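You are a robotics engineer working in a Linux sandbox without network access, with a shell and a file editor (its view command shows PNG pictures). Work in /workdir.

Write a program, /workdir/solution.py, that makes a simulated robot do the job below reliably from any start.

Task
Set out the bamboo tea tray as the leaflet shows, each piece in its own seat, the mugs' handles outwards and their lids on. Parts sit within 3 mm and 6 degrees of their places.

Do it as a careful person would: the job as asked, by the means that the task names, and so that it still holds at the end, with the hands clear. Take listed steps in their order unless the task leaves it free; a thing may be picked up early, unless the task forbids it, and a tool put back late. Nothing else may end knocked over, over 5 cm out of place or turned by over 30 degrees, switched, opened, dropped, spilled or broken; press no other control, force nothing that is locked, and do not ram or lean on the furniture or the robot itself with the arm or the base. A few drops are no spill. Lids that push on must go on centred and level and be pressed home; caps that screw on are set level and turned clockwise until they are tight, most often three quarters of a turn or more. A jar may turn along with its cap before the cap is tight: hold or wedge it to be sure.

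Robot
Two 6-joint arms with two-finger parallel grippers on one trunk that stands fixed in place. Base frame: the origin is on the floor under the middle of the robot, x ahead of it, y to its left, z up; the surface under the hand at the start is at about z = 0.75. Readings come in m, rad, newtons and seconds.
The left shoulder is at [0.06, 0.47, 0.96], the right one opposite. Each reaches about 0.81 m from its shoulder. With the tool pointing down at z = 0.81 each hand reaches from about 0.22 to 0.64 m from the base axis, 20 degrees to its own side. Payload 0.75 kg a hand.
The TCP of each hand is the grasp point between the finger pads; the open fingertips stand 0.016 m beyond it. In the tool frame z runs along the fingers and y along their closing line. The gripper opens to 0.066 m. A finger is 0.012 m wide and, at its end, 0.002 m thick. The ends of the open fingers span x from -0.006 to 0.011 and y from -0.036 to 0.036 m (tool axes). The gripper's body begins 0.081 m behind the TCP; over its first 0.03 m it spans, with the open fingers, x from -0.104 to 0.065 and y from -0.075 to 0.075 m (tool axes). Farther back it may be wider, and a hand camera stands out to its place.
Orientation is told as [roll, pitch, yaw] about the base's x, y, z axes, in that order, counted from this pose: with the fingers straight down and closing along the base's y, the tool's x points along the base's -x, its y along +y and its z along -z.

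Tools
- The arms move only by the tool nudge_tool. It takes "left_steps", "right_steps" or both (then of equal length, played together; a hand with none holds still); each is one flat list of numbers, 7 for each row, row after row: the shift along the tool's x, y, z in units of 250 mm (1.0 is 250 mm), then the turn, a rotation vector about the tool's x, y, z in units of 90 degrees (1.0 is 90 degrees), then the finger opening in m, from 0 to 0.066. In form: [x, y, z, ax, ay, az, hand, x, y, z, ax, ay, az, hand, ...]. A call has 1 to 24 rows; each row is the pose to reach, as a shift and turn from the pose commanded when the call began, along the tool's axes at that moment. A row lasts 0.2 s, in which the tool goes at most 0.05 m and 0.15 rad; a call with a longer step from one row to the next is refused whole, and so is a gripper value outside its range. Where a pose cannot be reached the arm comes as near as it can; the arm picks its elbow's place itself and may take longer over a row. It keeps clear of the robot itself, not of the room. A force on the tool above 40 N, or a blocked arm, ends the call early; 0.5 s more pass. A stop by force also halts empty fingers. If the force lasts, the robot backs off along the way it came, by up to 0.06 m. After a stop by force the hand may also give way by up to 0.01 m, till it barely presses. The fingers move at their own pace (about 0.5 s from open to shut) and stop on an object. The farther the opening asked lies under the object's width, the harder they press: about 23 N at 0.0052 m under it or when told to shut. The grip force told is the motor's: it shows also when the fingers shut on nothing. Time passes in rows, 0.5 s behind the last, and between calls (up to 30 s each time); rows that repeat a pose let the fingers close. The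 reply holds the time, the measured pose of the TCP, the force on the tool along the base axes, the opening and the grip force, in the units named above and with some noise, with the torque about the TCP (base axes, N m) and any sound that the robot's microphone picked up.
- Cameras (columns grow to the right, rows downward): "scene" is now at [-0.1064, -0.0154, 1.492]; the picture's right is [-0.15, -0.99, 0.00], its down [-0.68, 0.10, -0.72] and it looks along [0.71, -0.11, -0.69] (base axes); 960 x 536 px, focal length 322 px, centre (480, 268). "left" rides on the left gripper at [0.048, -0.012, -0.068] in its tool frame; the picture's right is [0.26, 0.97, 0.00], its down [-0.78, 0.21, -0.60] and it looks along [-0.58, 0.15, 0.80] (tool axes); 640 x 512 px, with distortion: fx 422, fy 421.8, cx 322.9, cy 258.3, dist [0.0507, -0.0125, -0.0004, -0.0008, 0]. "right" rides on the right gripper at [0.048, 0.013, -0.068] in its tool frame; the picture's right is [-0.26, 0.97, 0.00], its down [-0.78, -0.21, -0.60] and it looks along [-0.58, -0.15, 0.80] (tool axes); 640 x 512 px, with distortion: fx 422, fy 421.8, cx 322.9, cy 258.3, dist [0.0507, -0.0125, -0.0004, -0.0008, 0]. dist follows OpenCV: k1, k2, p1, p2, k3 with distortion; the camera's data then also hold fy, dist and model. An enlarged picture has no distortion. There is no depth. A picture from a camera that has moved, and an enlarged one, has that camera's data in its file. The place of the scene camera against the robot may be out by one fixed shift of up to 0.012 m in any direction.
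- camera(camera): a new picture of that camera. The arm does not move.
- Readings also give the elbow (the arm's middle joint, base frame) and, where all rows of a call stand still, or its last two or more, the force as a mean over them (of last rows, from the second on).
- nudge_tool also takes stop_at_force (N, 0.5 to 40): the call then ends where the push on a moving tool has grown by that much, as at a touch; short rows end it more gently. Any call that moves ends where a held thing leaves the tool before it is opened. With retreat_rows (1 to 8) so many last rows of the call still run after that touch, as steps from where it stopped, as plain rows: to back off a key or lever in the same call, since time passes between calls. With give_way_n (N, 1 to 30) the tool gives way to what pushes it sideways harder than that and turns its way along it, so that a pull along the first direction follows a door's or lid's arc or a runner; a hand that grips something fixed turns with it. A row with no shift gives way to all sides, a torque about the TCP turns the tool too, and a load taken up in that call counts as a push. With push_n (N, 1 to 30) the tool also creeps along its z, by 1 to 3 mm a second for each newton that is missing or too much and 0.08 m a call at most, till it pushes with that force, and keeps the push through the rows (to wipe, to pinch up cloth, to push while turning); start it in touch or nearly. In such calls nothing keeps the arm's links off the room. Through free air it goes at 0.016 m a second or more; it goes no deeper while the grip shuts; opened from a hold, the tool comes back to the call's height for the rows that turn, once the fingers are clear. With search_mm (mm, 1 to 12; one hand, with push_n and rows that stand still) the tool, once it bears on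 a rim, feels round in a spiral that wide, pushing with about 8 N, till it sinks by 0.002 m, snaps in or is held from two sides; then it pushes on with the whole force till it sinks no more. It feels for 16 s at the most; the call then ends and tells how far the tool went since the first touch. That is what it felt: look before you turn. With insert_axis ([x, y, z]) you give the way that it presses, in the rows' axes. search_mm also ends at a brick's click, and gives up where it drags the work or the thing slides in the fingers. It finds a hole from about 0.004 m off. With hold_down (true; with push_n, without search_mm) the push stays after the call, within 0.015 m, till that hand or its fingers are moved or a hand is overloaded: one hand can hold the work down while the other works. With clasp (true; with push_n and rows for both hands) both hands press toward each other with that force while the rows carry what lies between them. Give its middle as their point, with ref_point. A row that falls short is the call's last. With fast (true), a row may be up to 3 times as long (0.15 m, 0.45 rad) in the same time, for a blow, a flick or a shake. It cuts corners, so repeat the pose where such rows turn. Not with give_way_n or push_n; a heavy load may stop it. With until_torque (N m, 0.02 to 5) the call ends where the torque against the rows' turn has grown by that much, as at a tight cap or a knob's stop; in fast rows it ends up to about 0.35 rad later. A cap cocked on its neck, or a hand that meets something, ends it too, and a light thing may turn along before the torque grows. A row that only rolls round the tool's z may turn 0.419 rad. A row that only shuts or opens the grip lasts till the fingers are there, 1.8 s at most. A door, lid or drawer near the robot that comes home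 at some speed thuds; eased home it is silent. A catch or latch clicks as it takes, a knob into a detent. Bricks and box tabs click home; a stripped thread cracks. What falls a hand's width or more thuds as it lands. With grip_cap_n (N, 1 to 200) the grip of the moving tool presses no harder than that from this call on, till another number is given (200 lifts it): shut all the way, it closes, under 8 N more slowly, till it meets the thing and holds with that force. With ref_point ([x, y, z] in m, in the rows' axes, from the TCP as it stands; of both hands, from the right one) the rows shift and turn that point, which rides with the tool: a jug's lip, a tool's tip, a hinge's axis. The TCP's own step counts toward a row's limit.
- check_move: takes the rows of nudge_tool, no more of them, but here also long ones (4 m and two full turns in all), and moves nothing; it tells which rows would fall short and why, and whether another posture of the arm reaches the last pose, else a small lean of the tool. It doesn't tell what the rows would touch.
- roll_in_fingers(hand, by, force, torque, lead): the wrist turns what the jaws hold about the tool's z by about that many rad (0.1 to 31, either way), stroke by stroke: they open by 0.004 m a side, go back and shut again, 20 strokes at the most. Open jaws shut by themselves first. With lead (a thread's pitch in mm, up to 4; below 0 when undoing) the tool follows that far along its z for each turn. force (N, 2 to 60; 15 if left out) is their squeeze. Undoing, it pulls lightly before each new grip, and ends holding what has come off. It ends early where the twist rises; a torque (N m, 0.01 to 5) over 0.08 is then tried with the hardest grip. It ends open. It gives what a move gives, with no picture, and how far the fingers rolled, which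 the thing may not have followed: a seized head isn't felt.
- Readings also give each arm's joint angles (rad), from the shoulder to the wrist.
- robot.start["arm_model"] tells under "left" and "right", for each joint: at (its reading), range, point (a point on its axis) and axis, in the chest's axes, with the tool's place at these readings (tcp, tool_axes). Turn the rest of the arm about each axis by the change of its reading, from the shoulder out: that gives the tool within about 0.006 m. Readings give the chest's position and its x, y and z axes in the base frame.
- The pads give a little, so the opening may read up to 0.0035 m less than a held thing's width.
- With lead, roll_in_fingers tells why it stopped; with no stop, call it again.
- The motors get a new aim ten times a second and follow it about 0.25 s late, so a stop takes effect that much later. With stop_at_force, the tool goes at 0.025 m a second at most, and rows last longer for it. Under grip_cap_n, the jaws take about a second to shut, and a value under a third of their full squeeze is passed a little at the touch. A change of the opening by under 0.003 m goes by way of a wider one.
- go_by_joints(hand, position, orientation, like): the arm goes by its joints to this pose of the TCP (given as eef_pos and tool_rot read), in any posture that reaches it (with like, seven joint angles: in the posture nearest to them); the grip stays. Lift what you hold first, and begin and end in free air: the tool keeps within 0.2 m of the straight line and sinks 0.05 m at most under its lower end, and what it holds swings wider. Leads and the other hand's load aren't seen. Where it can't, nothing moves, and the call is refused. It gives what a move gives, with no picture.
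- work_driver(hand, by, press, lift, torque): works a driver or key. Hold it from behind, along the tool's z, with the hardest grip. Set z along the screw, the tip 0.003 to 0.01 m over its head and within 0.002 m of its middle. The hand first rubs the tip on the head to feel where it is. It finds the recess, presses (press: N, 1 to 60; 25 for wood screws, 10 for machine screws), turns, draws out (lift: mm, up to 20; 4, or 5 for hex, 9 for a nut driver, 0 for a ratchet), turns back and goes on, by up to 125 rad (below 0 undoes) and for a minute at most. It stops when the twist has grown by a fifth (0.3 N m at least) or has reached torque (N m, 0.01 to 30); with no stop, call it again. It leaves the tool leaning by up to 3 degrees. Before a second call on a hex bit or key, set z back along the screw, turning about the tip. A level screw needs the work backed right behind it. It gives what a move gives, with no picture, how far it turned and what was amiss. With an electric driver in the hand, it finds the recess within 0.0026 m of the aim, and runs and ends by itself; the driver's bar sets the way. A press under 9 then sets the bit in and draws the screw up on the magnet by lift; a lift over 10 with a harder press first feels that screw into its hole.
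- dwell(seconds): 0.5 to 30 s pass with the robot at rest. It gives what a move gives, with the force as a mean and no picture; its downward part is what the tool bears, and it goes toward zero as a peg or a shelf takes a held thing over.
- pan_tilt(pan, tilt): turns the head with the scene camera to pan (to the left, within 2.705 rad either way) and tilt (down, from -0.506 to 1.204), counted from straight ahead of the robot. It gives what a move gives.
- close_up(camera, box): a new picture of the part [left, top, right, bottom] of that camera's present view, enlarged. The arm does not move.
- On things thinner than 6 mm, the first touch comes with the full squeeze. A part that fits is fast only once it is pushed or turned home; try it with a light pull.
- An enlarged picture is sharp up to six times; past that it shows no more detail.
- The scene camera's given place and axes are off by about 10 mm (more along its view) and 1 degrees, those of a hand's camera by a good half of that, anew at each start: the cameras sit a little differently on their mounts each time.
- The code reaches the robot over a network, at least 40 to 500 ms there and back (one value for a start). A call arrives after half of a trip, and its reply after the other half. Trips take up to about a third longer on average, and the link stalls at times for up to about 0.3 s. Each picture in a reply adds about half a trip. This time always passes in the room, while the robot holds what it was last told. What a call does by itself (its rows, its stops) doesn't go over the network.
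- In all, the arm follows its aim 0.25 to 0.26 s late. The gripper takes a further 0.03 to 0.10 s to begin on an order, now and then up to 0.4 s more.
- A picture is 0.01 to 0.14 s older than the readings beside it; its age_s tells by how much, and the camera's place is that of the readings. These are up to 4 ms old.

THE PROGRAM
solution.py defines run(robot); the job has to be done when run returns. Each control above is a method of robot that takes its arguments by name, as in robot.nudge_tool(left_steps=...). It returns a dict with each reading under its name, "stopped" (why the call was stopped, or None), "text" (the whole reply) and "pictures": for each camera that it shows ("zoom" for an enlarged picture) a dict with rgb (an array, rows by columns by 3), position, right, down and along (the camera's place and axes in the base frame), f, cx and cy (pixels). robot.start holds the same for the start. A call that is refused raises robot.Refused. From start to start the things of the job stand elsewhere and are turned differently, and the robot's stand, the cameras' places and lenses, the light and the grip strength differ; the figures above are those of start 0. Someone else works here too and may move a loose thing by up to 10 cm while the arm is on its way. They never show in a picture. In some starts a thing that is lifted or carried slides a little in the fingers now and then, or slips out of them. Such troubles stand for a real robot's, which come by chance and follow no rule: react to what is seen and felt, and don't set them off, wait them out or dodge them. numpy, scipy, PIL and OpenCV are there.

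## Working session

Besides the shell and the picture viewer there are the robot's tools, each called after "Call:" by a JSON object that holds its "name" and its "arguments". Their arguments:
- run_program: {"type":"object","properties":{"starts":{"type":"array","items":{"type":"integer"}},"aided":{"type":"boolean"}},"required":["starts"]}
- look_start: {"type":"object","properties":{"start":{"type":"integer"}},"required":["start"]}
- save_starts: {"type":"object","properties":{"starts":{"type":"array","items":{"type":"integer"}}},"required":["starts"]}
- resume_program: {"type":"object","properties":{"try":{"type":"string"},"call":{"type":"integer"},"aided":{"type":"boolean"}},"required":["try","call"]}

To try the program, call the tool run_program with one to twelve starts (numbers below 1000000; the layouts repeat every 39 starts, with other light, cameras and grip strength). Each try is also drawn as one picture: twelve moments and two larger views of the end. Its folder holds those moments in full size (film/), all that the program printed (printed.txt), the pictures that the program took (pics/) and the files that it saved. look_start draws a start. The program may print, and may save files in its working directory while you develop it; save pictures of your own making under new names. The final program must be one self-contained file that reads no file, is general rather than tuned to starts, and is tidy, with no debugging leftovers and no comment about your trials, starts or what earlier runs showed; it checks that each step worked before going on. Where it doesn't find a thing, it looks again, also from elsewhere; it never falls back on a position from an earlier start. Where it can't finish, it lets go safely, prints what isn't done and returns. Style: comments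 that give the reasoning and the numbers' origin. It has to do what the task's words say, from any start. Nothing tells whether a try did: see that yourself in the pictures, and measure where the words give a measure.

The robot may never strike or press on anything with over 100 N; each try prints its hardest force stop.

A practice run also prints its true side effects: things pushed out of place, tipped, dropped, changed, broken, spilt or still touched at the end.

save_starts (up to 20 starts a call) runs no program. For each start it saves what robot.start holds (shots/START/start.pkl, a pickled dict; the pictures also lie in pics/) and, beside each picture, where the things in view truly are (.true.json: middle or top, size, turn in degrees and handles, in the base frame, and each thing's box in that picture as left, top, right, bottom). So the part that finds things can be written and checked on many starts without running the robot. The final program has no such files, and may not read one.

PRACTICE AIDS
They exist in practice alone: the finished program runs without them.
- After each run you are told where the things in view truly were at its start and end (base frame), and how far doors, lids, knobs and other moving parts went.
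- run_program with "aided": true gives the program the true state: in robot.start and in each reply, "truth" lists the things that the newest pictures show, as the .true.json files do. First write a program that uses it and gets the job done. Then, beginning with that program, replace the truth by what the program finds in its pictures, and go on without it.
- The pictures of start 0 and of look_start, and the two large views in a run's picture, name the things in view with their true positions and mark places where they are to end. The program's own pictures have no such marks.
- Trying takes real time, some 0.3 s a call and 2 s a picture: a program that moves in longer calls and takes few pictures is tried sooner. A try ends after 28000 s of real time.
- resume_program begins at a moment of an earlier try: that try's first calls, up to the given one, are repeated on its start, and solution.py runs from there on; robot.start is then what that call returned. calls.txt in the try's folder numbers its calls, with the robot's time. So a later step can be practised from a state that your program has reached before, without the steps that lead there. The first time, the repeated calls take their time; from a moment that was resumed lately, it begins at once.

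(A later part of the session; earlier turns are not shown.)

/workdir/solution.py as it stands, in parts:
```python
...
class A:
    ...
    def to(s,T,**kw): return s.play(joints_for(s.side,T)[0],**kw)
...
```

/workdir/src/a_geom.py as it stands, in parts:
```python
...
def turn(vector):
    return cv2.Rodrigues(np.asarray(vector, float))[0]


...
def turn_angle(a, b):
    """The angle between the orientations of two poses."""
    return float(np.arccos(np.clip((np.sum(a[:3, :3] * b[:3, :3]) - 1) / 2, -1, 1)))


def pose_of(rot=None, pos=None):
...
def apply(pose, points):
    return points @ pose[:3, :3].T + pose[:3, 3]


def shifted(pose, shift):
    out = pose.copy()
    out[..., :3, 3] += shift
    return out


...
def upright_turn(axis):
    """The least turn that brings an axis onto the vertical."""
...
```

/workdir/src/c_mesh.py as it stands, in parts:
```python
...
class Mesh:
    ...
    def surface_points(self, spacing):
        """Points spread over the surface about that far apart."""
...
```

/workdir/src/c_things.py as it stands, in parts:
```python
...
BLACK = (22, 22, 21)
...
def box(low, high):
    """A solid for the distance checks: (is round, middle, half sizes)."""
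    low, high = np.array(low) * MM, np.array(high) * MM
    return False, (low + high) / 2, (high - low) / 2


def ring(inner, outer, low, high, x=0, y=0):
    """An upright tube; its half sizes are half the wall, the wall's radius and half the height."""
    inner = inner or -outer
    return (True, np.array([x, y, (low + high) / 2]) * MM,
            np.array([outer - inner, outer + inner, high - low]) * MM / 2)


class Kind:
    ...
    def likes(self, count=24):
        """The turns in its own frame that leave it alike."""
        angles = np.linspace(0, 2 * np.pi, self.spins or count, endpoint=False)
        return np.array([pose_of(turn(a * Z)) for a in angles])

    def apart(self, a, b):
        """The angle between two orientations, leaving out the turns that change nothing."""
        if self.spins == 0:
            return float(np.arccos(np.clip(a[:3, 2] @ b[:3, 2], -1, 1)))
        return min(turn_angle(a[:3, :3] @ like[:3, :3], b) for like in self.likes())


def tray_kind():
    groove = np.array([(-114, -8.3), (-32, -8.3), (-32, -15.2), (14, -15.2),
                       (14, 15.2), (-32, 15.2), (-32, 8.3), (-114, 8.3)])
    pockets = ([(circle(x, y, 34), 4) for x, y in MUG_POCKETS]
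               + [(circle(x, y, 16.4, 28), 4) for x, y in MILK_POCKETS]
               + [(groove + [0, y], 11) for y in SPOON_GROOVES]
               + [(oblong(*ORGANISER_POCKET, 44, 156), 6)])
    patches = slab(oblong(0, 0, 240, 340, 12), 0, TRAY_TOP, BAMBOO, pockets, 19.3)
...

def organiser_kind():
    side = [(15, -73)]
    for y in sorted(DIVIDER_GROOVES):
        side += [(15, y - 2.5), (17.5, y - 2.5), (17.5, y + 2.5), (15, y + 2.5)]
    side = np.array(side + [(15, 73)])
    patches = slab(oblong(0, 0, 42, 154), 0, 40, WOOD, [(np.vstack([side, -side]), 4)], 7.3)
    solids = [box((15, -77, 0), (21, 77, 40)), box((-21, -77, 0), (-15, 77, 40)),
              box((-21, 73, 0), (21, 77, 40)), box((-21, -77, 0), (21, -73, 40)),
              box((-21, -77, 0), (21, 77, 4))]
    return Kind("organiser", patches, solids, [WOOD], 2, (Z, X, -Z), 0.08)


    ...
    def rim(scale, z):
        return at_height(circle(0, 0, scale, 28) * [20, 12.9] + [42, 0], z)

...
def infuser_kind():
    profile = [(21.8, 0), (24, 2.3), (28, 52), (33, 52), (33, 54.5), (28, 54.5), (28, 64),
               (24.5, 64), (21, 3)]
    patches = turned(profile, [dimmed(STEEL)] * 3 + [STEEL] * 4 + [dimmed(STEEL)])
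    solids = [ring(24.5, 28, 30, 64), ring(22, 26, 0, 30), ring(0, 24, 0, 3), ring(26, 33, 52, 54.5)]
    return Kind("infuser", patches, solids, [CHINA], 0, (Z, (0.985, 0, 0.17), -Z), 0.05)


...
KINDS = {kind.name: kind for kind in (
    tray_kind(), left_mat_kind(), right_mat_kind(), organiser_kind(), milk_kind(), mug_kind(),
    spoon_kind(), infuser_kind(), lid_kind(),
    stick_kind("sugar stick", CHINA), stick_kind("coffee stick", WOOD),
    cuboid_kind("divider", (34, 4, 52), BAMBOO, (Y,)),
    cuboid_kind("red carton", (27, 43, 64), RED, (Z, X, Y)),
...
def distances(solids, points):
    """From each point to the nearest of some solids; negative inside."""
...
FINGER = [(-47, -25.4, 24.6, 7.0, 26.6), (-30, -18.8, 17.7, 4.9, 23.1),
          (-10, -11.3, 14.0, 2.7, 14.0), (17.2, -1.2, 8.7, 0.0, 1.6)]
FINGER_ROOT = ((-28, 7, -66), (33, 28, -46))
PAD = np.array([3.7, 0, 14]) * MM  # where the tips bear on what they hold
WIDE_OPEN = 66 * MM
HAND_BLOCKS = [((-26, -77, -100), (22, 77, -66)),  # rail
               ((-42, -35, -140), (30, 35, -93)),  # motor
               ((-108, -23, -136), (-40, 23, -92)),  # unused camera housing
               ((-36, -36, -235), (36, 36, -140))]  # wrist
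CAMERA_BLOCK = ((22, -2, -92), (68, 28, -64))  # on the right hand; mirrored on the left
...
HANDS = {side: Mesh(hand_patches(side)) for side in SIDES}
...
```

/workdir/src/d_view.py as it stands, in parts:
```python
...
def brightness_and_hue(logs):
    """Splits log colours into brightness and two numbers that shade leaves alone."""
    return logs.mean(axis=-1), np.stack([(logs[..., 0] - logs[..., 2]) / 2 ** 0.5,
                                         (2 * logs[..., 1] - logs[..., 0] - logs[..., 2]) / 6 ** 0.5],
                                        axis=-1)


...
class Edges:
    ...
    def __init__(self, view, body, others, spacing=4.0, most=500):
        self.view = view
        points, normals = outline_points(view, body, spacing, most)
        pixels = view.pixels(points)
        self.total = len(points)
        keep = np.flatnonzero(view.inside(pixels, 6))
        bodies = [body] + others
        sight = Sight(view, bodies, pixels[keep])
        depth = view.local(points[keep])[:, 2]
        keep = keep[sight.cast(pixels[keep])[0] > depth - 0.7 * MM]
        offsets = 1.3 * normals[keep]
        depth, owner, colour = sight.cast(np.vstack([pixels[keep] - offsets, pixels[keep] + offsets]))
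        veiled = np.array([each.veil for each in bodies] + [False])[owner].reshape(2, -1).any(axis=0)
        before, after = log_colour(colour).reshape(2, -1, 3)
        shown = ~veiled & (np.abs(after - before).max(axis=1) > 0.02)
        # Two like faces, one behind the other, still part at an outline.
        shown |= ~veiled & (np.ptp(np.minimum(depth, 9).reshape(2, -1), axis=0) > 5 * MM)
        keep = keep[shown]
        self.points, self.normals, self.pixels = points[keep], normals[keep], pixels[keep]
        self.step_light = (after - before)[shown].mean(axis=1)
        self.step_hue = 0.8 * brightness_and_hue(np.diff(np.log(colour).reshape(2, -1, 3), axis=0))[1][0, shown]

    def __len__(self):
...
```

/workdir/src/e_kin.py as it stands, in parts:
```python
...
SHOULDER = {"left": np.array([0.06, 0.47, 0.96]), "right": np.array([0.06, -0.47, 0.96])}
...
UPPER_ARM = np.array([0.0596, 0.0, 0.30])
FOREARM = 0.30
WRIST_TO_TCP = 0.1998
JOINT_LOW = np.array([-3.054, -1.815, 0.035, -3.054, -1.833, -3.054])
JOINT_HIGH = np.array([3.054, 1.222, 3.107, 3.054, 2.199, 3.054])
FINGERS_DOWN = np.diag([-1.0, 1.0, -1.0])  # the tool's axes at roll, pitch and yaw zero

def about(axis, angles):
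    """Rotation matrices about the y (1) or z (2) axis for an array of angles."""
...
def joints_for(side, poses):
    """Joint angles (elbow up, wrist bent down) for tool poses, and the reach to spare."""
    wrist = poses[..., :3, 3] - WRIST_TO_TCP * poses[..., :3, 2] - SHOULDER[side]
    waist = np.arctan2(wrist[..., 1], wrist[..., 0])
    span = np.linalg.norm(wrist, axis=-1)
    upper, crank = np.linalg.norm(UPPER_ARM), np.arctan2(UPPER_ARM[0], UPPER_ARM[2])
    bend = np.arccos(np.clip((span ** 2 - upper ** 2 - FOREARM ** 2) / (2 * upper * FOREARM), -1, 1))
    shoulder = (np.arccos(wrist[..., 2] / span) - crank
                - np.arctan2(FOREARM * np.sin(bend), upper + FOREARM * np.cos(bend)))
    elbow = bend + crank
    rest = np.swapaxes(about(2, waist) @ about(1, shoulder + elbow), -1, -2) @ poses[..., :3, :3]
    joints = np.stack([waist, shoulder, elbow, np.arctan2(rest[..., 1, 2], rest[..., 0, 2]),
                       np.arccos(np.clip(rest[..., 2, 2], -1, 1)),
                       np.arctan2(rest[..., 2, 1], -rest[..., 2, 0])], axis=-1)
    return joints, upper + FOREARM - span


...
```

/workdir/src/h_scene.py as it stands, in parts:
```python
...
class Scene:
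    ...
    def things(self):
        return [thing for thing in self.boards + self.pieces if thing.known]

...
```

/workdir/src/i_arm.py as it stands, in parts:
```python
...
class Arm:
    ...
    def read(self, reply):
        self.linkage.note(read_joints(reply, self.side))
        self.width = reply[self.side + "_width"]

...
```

View /workdir/tmp/a.png

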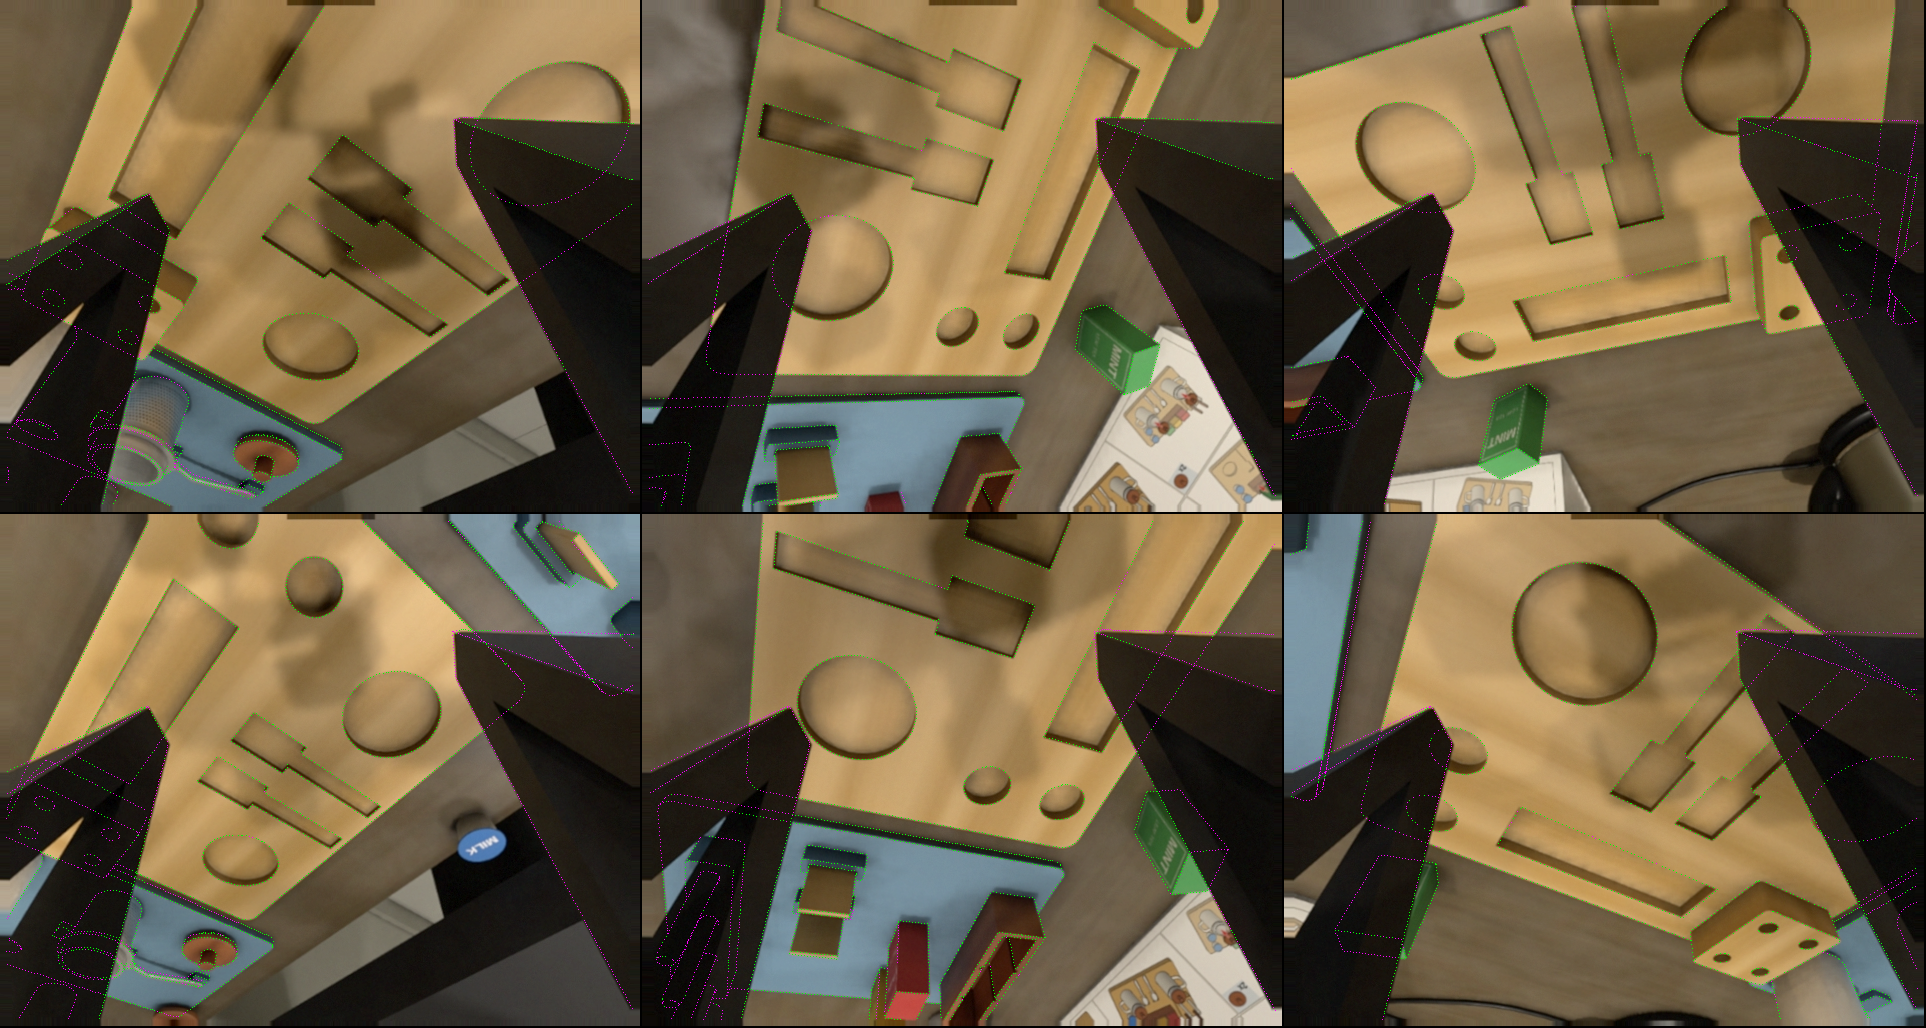

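```bash
cd /workdir; python3 - <<'EOF'
p='/workdir/src/d_view.py'; s=open(p).read()
s=s.replace("""        self.step_hue = 0.8 * brightness_and_hue(np.diff(np.log(colour).reshape(2, -1, 3), axis=0))[1][0, shown]
""","""        paints = colour.reshape(2, -1, 3)[:, shown]
        hued = (paints.max(axis=2) > BLACK[0]).all(axis=0)  # black takes on any hue around it
        self.step_hue = 0.8 * brightness_and_hue(np.log(paints[1] / paints[0]))[1] * hued[:, None]
""")
s=s.replace("(paints.max(axis=2) > BLACK[0]).all(axis=0)","(paints.max(axis=2) > BLACK[0] + 0.1).all(axis=0)")
open(p,'w').write(s)
p='/workdir/src/c_things.py'; s=open(p).read()
s=s.replace("""        return min(turn_angle(a[:3, :3] @ like[:3, :3], b) for like in self.likes())
""","""        return min(turn_angle(a[:3, :3] @ like[:3, :3], b) for like in self.likes())

    def aligned(self, pose, like):
        \"\"\"The same thing in the same place, with its frame turned as nearly like another as can be.\"\"\"
        relative = pose[:3, :3].T @ like[:3, :3]
        angle = np.arctan2(relative[1, 0] - relative[0, 1], relative[0, 0] + relative[1, 1])
        if self.spins:
            angle = np.round(angle * self.spins / (2 * np.pi)) * 2 * np.pi / self.spins
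        return pose @ pose_of(turn(angle * Z))
""")
s=s.replace("ring(26, 33, 52, 54.5)]","ring(26, 33, 52, 55.5)]")
open(p,'w').write(s)
EOF
cat > src/j_grips.py <<'EOF'


# --------------------------------------------------------------------------
# Grips, and the room that a hand needs.
# --------------------------------------------------------------------------

def grip_sites(name):
    """Where a piece can be held: point, closing axis, width, depth (all mm) and a cost.

    The depth is how far the fingertips go beyond the point.  Sites cost more the farther
    they lie from the middle of the weight, or the less they leave to hold on to.
    """
    if "stick" in name:
        return [((0, 0, z), X, 12, 3.5, cost)
                for z, cost in ((73, 0), (62, 0.1), (52, 0.4), (42, 0.6), (30, 1))]
    if "carton" in name:
        return ([((0, y, z), X, 27, 5, abs(y) / 40 + cost)
                 for y in (0, 11, -11) for z, cost in ((50, 0), (57, 0.3), (32, 0.3))]
                + [((0, 0, z), Y, 43, 5, cost) for z, cost in ((50, 0.1), (57, 0.4), (32, 0.3))])
    if name == "mug":  # too wide for the jaws: pinched by its wall, clear of the handle
        ways = [turn(angle * DEG * Z) @ X for angle in range(40, 321, 20)]
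        return ([(32 * way + (85 - low) * Z, way, 4, 5, cost)
                 for way in ways for low, cost in ((10, 0), (4, 0.8))]
                + [((x, 0, z), Y, 9.8, 4, 2.5) for x, z in ((47, 70.3), (62, 48), (45, 24.5))])
    return {
        "divider": [((x, 0, z), Y, 4, 5, abs(x) / 30 + (45 - z) / 40)
                    for x in (0, 8, -8) for z in (45, 34, 22)]
                   + [((0, y, 26), X, 34, 3.2, 2) for y in (1.5, -1.5)],
        "organiser": [((0, y, 28), X, 42, 5, abs(y) / 50) for y in (0, 25, -25, 50, -50)]
                     + [((x, 0, 31), X, 6, 5, 0.8) for x in (18, -18)]
                     + [((0, y, 32), Y, 4, 5, 1.5) for y in (75, -75)],
        "milk": [((0, 0, 25.5), X, 39, 7, 0), ((0, 0, 9), X, 31, 3, 1.5)],
        "spoon": [((0, 0, 9), Y, 5.7, 4, 0), ((13, 0, 8.5), Y, 5.3, 3, 0.3),
                  ((-16, 0, 7), Y, 7, 3, 0.5)],
        "infuser": [((0, 0, 60), X, 56, 3.5, 0), ((0, 0, 61), X, 56, 2, 0.5),
                    ((0, 0, 28), X, 52, 4, 1.5)],
        "lid": [((0, 0, 19), X, 16, 4, 0), ((0, 0, 21), X, 16, 3, 0.2), ((0, 0, 8), X, 60, 3, 2)],
    }[name]


FINGER_GAP = 5 * MM  # on each side of a piece; several times the error of a looked-at grip
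BODY_POINTS = {side: HANDS[side].surface_points(11 * MM) for side in SIDES}


@functools.cache
def finger_points(opening):
    """Points on both fingers at an opening: dense on the slim ends, sparse on the roots."""
    sections = np.array(FINGER)
    points = []
    for z in (17.2, 14, 10, 5, 0, -6, -12, -20, -28, -37, -47):
        a, b, inner, outer = (np.interp(z, sections[:, 0], column) for column in sections.T[1:])
        points += [(x, y, z) for x in np.linspace(a, b, 3 if z > -10 else 5) for y in (inner, outer)]
    points += list(itertools.product(*(np.linspace(low, high, count) for low, high, count
                                       in zip(*FINGER_ROOT, (5, 2, 2)))))
    points = np.array(points) * MM + opening / 2 * Y
    return np.vstack([points, points * [1, -1, 1]])


def hand_points(side, opening):
    return np.vstack([finger_points(opening), BODY_POINTS[side]])


def hand_solids(side, opening):
    """Boxes around a hand; the tapering fingers are taken in short lengths."""
    sections, half = np.array(FINGER), opening / 2 / MM
    blocks = [FINGER_ROOT]
    for low, high in itertools.pairwise((-47, -30, -15, -5, 4, 11, 17.2)):
        a, b, _, outer = (np.interp(low, sections[:, 0], column) for column in sections.T[1:])
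        blocks.append(((a, 0, low), (b, outer, high)))
    corners = [(np.array(pair) + half * Y) * [1, sign, 1] for pair in blocks for sign in (1, -1)]
    corners += HAND_BLOCKS + [np.array(CAMERA_BLOCK) * [1, 1 if side == "right" else -1, 1]]
    return [box(np.min(pair, axis=0), np.max(pair, axis=0)) for pair in corners]


def spread_over(poses, points):
    """Points carried by each of many poses."""
    return points @ np.swapaxes(poses[..., :3, :3], -1, -2) + poses[..., None, :3, 3]


class Grips:
    """Tool poses in a piece's frame, with the width between the pads and a cost for each."""

    def __init__(self, poses, widths, costs):
        self.poses, self.widths, self.costs = np.array(poses), np.array(widths), np.array(costs)
        self.openings = np.minimum(self.widths + 2 * FINGER_GAP, WIDE_OPEN).round(4)

    def only(self, chosen):
        return Grips(self.poses[chosen], self.widths[chosen], self.costs[chosen])


@functools.cache
def grips_of(kind):
    """Every site with every lean about its closing axis, as far as the piece leaves room."""
    found = []
    for point, axis, width, depth, cost in grip_sites(kind.name):
        # For a piece that is alike when turned half round, half the leans say all.
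        for lean, sign in itertools.product(range(-170 if kind.spins == 1 else 0, 181, 10), (1, -1)):
            along = turn(lean * DEG * axis) @ -Z
            rot = np.column_stack([np.cross(sign * axis, along), sign * axis, along])
            pose = pose_of(rot, (point - rot @ [PAD[0] / MM, 0, FINGER[-1][0] - depth]) * MM)
            if (distances(kind.solids, apply(pose, finger_points(width * MM))).min() > -1 * MM and
                    distances(kind.solids, apply(pose, BODY_POINTS["left"])).min() > 5 * MM):
                found.append((pose, width * MM, cost))
    return Grips(*zip(*found))


def effort(side, tools, rise=0.0):
    """The cost of tool poses to an arm; infinite unless it reaches them, also lifted by rise."""
    joints, spare = joints_for(side, tools)
    if rise:
        wrist = tools[..., :3, 3] - WRIST_TO_TCP * tools[..., :3, 2] + rise * Z - SHOULDER[side]
        spare = np.minimum(spare, ARM_SPAN - np.linalg.norm(wrist, axis=-1))
    # The limits leave room for the joints' offsets, and keep the wrist from going straight.
    within = np.all((joints > [-1.9, -1.2, 0.3, -1.9, 0.3, -2.85])
                    & (joints < [1.9, 1.15, 2.8, 1.9, 1.85, 2.85]), axis=-1) & (spare > 5 * MM)
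    lean = np.arccos(np.clip(-tools[..., 2, 2], -1, 1))
    cost = (0.7 * lean ** 2 + 0.7 * np.maximum(1 - spare / (30 * MM), 0) ** 2
            + 0.02 * joints[..., 5] ** 2 + 0.05 * joints[..., 3] ** 2
            + 0.4 * np.maximum(-tools[..., 2, 0], 0))  # from below, the camera sees less
    return np.where(within & (lean < 85 * DEG), cost, np.inf)


class Terrain:
    """The heights of all that stands on the counter.  What is free here is free from above."""

    CELL = 2 * MM
    CORNER, SHAPE = np.array([-0.1, -0.9]), (540, 900)
    MARGINS = (1, 2, 4, 9)  # in cells

    def __init__(self, scene, without=()):
        self.heights = np.full(self.SHAPE, TABLE_Z, np.float32)
        faces = []
        for thing in scene.things():
            if thing not in without:
                corners = apply(thing.pose, thing.mesh.points)[thing.mesh.triangles]
                faces.append(corners[thing.mesh.normals @ thing.pose[2, :3] > 0.02])
        faces = np.vstack(faces)
        tops = faces[:, :, 2].max(axis=1)
        outlines = np.round(16 * (faces[:, :, :2] - self.CORNER) / self.CELL).astype(np.int32)
        for face in np.argsort(tops):
            cv2.fillConvexPoly(self.heights, outlines[face, :, ::-1].copy(), tops[face], cv2.LINE_8, 4)
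        self.heights = np.maximum(self.heights, scene.clutter)
        self.levels = np.stack([self.heights.ravel()] + [
            cv2.dilate(self.heights, cv2.getStructuringElement(cv2.MORPH_ELLIPSE, (2 * m + 1,) * 2)).ravel()
            for m in self.MARGINS], axis=1)

    @classmethod
    def cells(cls, points):
        index = ((points[..., :2] - cls.CORNER) / cls.CELL + 0.5).astype(int)
        return (index[..., 0].clip(0, cls.SHAPE[0] - 1) * cls.SHAPE[1]
                + index[..., 1].clip(0, cls.SHAPE[1] - 1))

    def headroom(self, poses, points):
        """How high some points are over the terrain widened by 0, 2, 4, 8 and 18 mm (n x 5)."""
        out = [np.zeros((0, self.levels.shape[1]))]
        for first in range(0, len(poses), 200):
            world = spread_over(poses[first:first + 200], points).astype(np.float32)
            out.append((world[..., 2:] - self.levels[self.cells(world)]).min(axis=1))
        return np.vstack(out)

    def crowding(self, side, tools, opening):
        """The cost of a hand's nearness to things; infinite where it would touch."""
        cost = np.full(len(tools), np.inf)
        fingers = self.headroom(tools, finger_points(opening))
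        free = (fingers[:, 0] > -0.7 * MM) & (fingers[:, 1] > -2 * MM)  # tips may graze the floor
        body = self.headroom(tools[free], BODY_POINTS[side])
        near = ((fingers[free, 2:4] < -1 * MM) @ [0.8, 0.3] + 0.3 * (fingers[free, 0] < 1 * MM)
                + (body[:, 3:] < [8 * MM, 15 * MM]) @ [0.7, 0.2])
        cost[free] = np.where(body[:, 2] > 4 * MM, near, np.inf)
        return cost
EOF
cat > src/k_route.py <<'EOF'


# --------------------------------------------------------------------------
# Routes.  A piece goes to its seat in one grip where one arm reaches both ends
# with it; else it is set down on the way, or passed from hand to hand.
# --------------------------------------------------------------------------

def other_side(side):
    return SIDES[1 - SIDES.index(side)]


def turned_about(pose, point, vector):
    rot = turn(vector)
    return pose_of(rot, point - rot @ point) @ pose


class Seat:
    """A piece's place, given in the frame of what carries it.

    depth: how far above its place a piece first meets the seat's rim.
    slack: how far it may be off sideways and still go in.
    drops: heights over its place at which it may be let go, once the seat guides it.
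    """

    def __init__(self, name, base, place, depth, slack, drops=(0,)):
        self.kind, self.base, self.place = KINDS[name], base, np.array(place) * MM
        self.depth, self.slack, self.drops = depth * MM, slack * MM, np.array(drops) * MM
        self.rot = turn(np.sign(place[1]) * np.pi / 2 * Z) if name == "mug" else np.eye(3)
        self.piece = None

    def carrier(self):
        return self.base.piece if isinstance(self.base, Seat) else self.base

    def pose(self):
        base = self.carrier().pose
        if isinstance(self.base, Seat):
            base = self.base.kind.aligned(base, self.base.pose())
        return base @ pose_of(self.rot, self.place)

    def error(self, piece):
        """How far a piece is from this place: the way to its middle, and the angle."""
        pose = self.pose()
        return piece.middle - apply(pose, piece.mesh.middle), self.kind.apart(piece.pose, pose)


class Leg:
    """One carry: the arm, its grip, the piece's pose as planned and as gripped, and where to."""

    def __init__(self, cost, side, grips, origin, gripped):
        self.cost, self.side, self.origin, self.gripped = cost, side, origin, gripped
        self.grip, self.width, self.opening = grips.poses[0], grips.widths[0], grips.openings[0]
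        self.target, self.drop, self.seated, self.taker = None, 0.0, False, None


class Route:
    RELAY, HANDOVER = 2.5, 3.0  # as much as a cramped and far-stretched grip costs

    def __init__(self, scene, piece, seat, rng):
        self.scene, self.piece, self.seat, self.rng = scene, piece, seat, rng
        self.kind, self.grips = piece.kind, grips_of(piece.kind)
        self.terrain = Terrain(scene, [piece])
        self.likes = self.kind.likes()
        self.drops = np.repeat(seat.drops, len(self.likes))
        self.goals = shifted(np.tile(seat.pose() @ self.likes, (len(seat.drops), 1, 1)),
                             self.drops[:, None] * Z)
        self.spots, self.spot_costs = np.zeros((0, 4, 4)), np.zeros(0)

    def rate(self, side, grips, poses, rise):
        """The cost of each grip (columns) on the piece at each pose (rows)."""
        tools = poses[:, None] @ grips.poses
        cost = effort(side, tools, rise)
        for opening in np.unique(grips.openings):
            chosen = np.isfinite(cost) & (grips.openings == opening)
            cost[chosen] += self.terrain.crowding(side, tools[chosen], opening)
        return cost

    def starts(self, stage):
        """The piece's poses to grip it in, with costs: closing fingers can also turn it a little."""
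        pose, middle = self.piece.pose, self.piece.middle
        poses = [(pose, 0.0)]
        if self.kind.rests[0] @ pose[2, :3] < 0.7 and self.kind.name.endswith(("stick", "divider")):
            poses.append((pose @ turned_about(np.eye(4), self.kind.mesh.middle, np.pi * X), 0.0))
        if stage and not self.scene.is_held_fast(self.piece):
            turns = [(7, X), (7, Y)] + [(12, Z), (24, Z)] * (self.kind.spins > 0 or pose[2, 2] < 0.7)
            poses += [(turned_about(pose, middle, sign * angle * DEG * axis), 1 + angle / 15)
                      for angle, axis in turns for sign in (1, -1)]
        return (np.vstack([pose @ self.likes for pose, _ in poses]),
                np.repeat([cost for _, cost in poses], len(self.likes)))

    def free_spots(self, count, rests):
        """Random poses in which the piece would lie level, with room around it."""
        terrain, found = self.terrain, []
        for rest in rests:
            rot, tries = upright_turn(rest), 2500
            skin = self.kind.skin @ rot.T
            foot = skin[skin[:, 2] < skin[:, 2].min() + 1.5 * MM]
            poses = np.tile(np.eye(4), (tries, 1, 1))
            poses[:, :3, :3] = about(2, self.rng.uniform(0, 2 * np.pi, tries))
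            poses[:, :2, 3] = self.rng.normal([0.36, 0], [0.1, 0.14], (tries, 2))
            poses = poses[self.scene.open_ground.ravel()[terrain.cells(poses[:, :3, 3])]]
            under = terrain.cells(spread_over(poses, foot))
            floor = terrain.levels[under, 0]
            poses[:, 2, 3] = floor.max(axis=1) - skin[:, 2].min()
            room = terrain.headroom(poses, skin)
            good = ((np.ptp(floor, axis=1) < 1 * MM) & (floor[:, 0] < TABLE_Z + 17 * MM)
                    & (room[:, 3] > -1 * MM) & self.scene.open_ground.ravel()[under].all(axis=1))
            cost = 0.3 * (room[:, 4] < -1 * MM) + 1.5 * (rest[2] < 0.9)
            found += list(zip(poses[good] @ pose_of(rot), cost[good]))[:count]
        return (np.array([pose for pose, _ in found]).reshape(-1, 4, 4),
                np.array([cost for _, cost in found]))

    def to_seat(self, side, grips):
        return (self.rate(side, grips, self.goals, self.seat.depth + 15 * MM)
                + self.drops[:, None] / (25 * MM))

    def lay_relays(self, useful, rests, legs):
        """Picks spots on the way, each with the cost of going on from it in up to so many legs."""
        spots, own = self.free_spots(120 if self.kind.spins else 25, rests)
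        self.spots = (spots[:, None] @ self.likes).reshape(-1, 4, 4)
        grips = {side: self.grips.only(useful[side]) for side in SIDES}
        there = {side: self.rate(side, grips[side], self.spots, 40 * MM).reshape(
            len(spots), len(self.likes), len(useful[side])).min(axis=1) for side in SIDES}
        onward = {side: self.to_seat(side, grips[side]).min(axis=0) for side in SIDES}
        for _ in range(legs):
            costs = self.RELAY + own + np.hstack([there[side] + grips[side].costs + onward[side]
                                                  for side in SIDES]).min(axis=1, initial=np.inf)
            onward = {side: np.minimum(onward[side], (there[side] + costs[:, None]).min(
                axis=0, initial=np.inf)) for side in SIDES}
        kept = np.argsort(costs)[:min(np.isfinite(costs).sum(), 60)]
        self.spots = (spots[kept, None] @ self.likes).reshape(-1, 4, 4)
        self.spot_costs = np.repeat(costs[kept], len(self.likes))

    def onward(self, side, grips):
        """The cost of each way on (rows: goals, then spots) with each grip (columns)."""
        return np.vstack([self.to_seat(side, grips),
                          self.rate(side, grips, self.spots, 40 * MM) + self.spot_costs[:, None]])

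    def aim(self, leg, grip):
        """Sets a leg's target for a grip, and returns what is left of the route's cost."""
        costs = self.onward(leg.side, Grips([grip], [leg.width], [0]))[:, 0]
        row = np.argmin(costs)
        if np.isfinite(costs[row]):
            leg.seated = row < len(self.goals)
            leg.drop = self.drops[row] if leg.seated else 0.0
            leg.target = shifted(np.vstack([self.goals, self.spots])[row], -leg.drop * Z)
        return costs[row]

    def offers(self, side):
        """Tool poses in which a hand holds a piece out to the other, with their costs."""
        toward = 1 if side == "right" else -1
        rots = [turn(toward * bearing * DEG * Z) @ turn(-lean * DEG * Y) @ FINGERS_DOWN
                @ turn(roll * DEG * Z) for bearing in (60, 90) for lean in (20, 40, 60)
                for roll in range(0, 360, 30)]
        # Well over the counter, so that a piece that slips is not lost.
        x = max(0.38, self.scene.home[0] - 0.15)
        tools = np.array([pose_of(rot, np.array([x, 0, z]) - rot @ PAD)
                          for z in (0.88, 0.93) for rot in rots])
        costs = effort(side, tools) + 6 * (tools[:, 2, 3] - 0.88)
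        costs[self.terrain.headroom(tools, hand_points(side, 0.03))[:, 4] < 20 * MM] = np.inf
        return tools[np.isfinite(costs)], costs[np.isfinite(costs)]

    def handover(self, side, giving, taking, limit):
        """The cheapest passing of the piece under a limit: its cost, both grips, and the poses."""
        grips, taker, best = self.grips, other_side(side), None
        offers, offer_costs = self.offers(side)
        takes = np.argsort(taking)[:min(np.isfinite(taking).sum(), 80)]
        spun = (self.likes[:, None] @ grips.poses[takes]).reshape(-1, 4, 4)
        takes = np.tile(takes, len(self.likes))
        for give in np.argsort(giving)[:60]:
            if giving[give] + taking.min() + self.HANDOVER + 0.5 > limit:
                break
            relative = inv(grips.poses[give]) @ spun
            near = np.flatnonzero((relative[:, 2, 2] < np.cos(65 * DEG)) & (np.linalg.norm(
                spread_over(relative, PAD[None])[:, 0] - PAD, axis=1) > 14 * MM))
            pieces = offers @ inv(grips.poses[give])
            lowest = self.terrain.headroom(pieces, self.kind.skin)[:, 4]
            costs = (effort(taker, offers[:, None] @ relative[near]) + taking[takes[near]]
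                     + np.where(lowest > 15 * MM, offer_costs, np.inf)[:, None]
                     + giving[give] + self.HANDOVER)
            solids = hand_solids(side, grips.openings[give])
            for column in np.argsort(costs.min(axis=0))[:25]:
                take, points = takes[near[column]], hand_points(taker, grips.openings[takes[near[column]]])
                if costs[:, column].min() >= limit:
                    break
                gap = distances(solids, apply(relative[near[column]], points)).min()
                if gap > 3 * MM:
                    tools = offers @ relative[near[column]]
                    total = costs[:, column] + 0.5 * (gap < 6 * MM) + np.where(
                        self.terrain.headroom(tools, points)[:, 4] > 20 * MM, 0, np.inf)
                    row = np.argmin(total)
                    if total[row] < limit:
                        limit = total[row]
                        best = limit, give, take, pieces[row], tools[row] @ inv(grips.poses[take])
        return best

    def first_leg(self):
        """The first leg of the cheapest route, or None.  Longer routes are tried only at need."""
        grips, best = self.grips, None
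        seat = {side: self.to_seat(side, grips).min(axis=0) + grips.costs for side in SIDES}
        for stage in range(3):
            starts, turning = self.starts(stage)
            picks = {side: self.rate(side, grips, starts, 40 * MM) + turning[:, None] + grips.costs
                     for side in SIDES}
            pick = {side: picks[side].min(axis=0) for side in SIDES}
            if stage:
                most = 30 if stage == 1 else 200
                useful = {side: np.unique(np.concatenate(
                    [np.argsort(cost)[:min(np.isfinite(cost).sum(), most)]
                     for cost in (pick[side], seat[side])]
                    + [self.rng.permutation(len(grips.costs))[:100 * (stage - 1)]])) for side in SIDES}
                self.lay_relays(useful, self.kind.rests[:1 if stage == 1 else 3], stage)
            onward = {side: seat[side] - grips.costs for side in SIDES}
            best = None
            for side in SIDES:
                if stage:
                    onward[side][useful[side]] = self.onward(side, grips.only(useful[side])).min(axis=0)
                total = pick[side] + onward[side]
                grip = np.argmin(total)
                if total[grip] < (best.cost if best else np.inf):
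                    best = Leg(total[grip], side, grips.only([grip]), self.piece.pose,
                               starts[np.argmin(picks[side][:, grip])])
                    self.aim(best, best.grip)
            # Thin pieces do not stand by themselves; others are passed only as a last resort.
            for side in SIDES if stage > (not self.kind.name.endswith(("stick", "divider"))) else ():
                taker = other_side(side)
                passed = self.handover(side, pick[side], onward[taker] + grips.costs,
                                       best.cost if best else 30)
                if passed:
                    cost, give, take, offered, taken = passed
                    best = Leg(cost, side, grips.only([give]), self.piece.pose,
                               starts[np.argmin(picks[side][:, give])])
                    best.target, best.taker = offered, Leg(0, taker, grips.only([take]), offered, taken)
                    self.aim(best.taker, best.taker.grip)
            if best and best.cost < (3.5, 12, np.inf)[stage]:
                break
        return best
EOF
python3 - <<'EOF'
p='/workdir/src/e_kin.py'; s=open(p).read()
s=s.replace("WRIST_TO_TCP = 0.1998\n","ARM_SPAN = np.linalg.norm(UPPER_ARM) + FOREARM\nWRIST_TO_TCP = 0.1998\n")
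s=s.replace("return joints, upper + FOREARM - span","return joints, ARM_SPAN - span")
s=s.replace("""JOINT_LOW = np.array([-3.054, -1.815, 0.035, -3.054, -1.833, -3.054])
JOINT_HIGH = np.array([3.054, 1.222, 3.107, 3.054, 2.199, 3.054])
""","")
open(p,'w').write(s)
EOF
```

```text
(no output)
```

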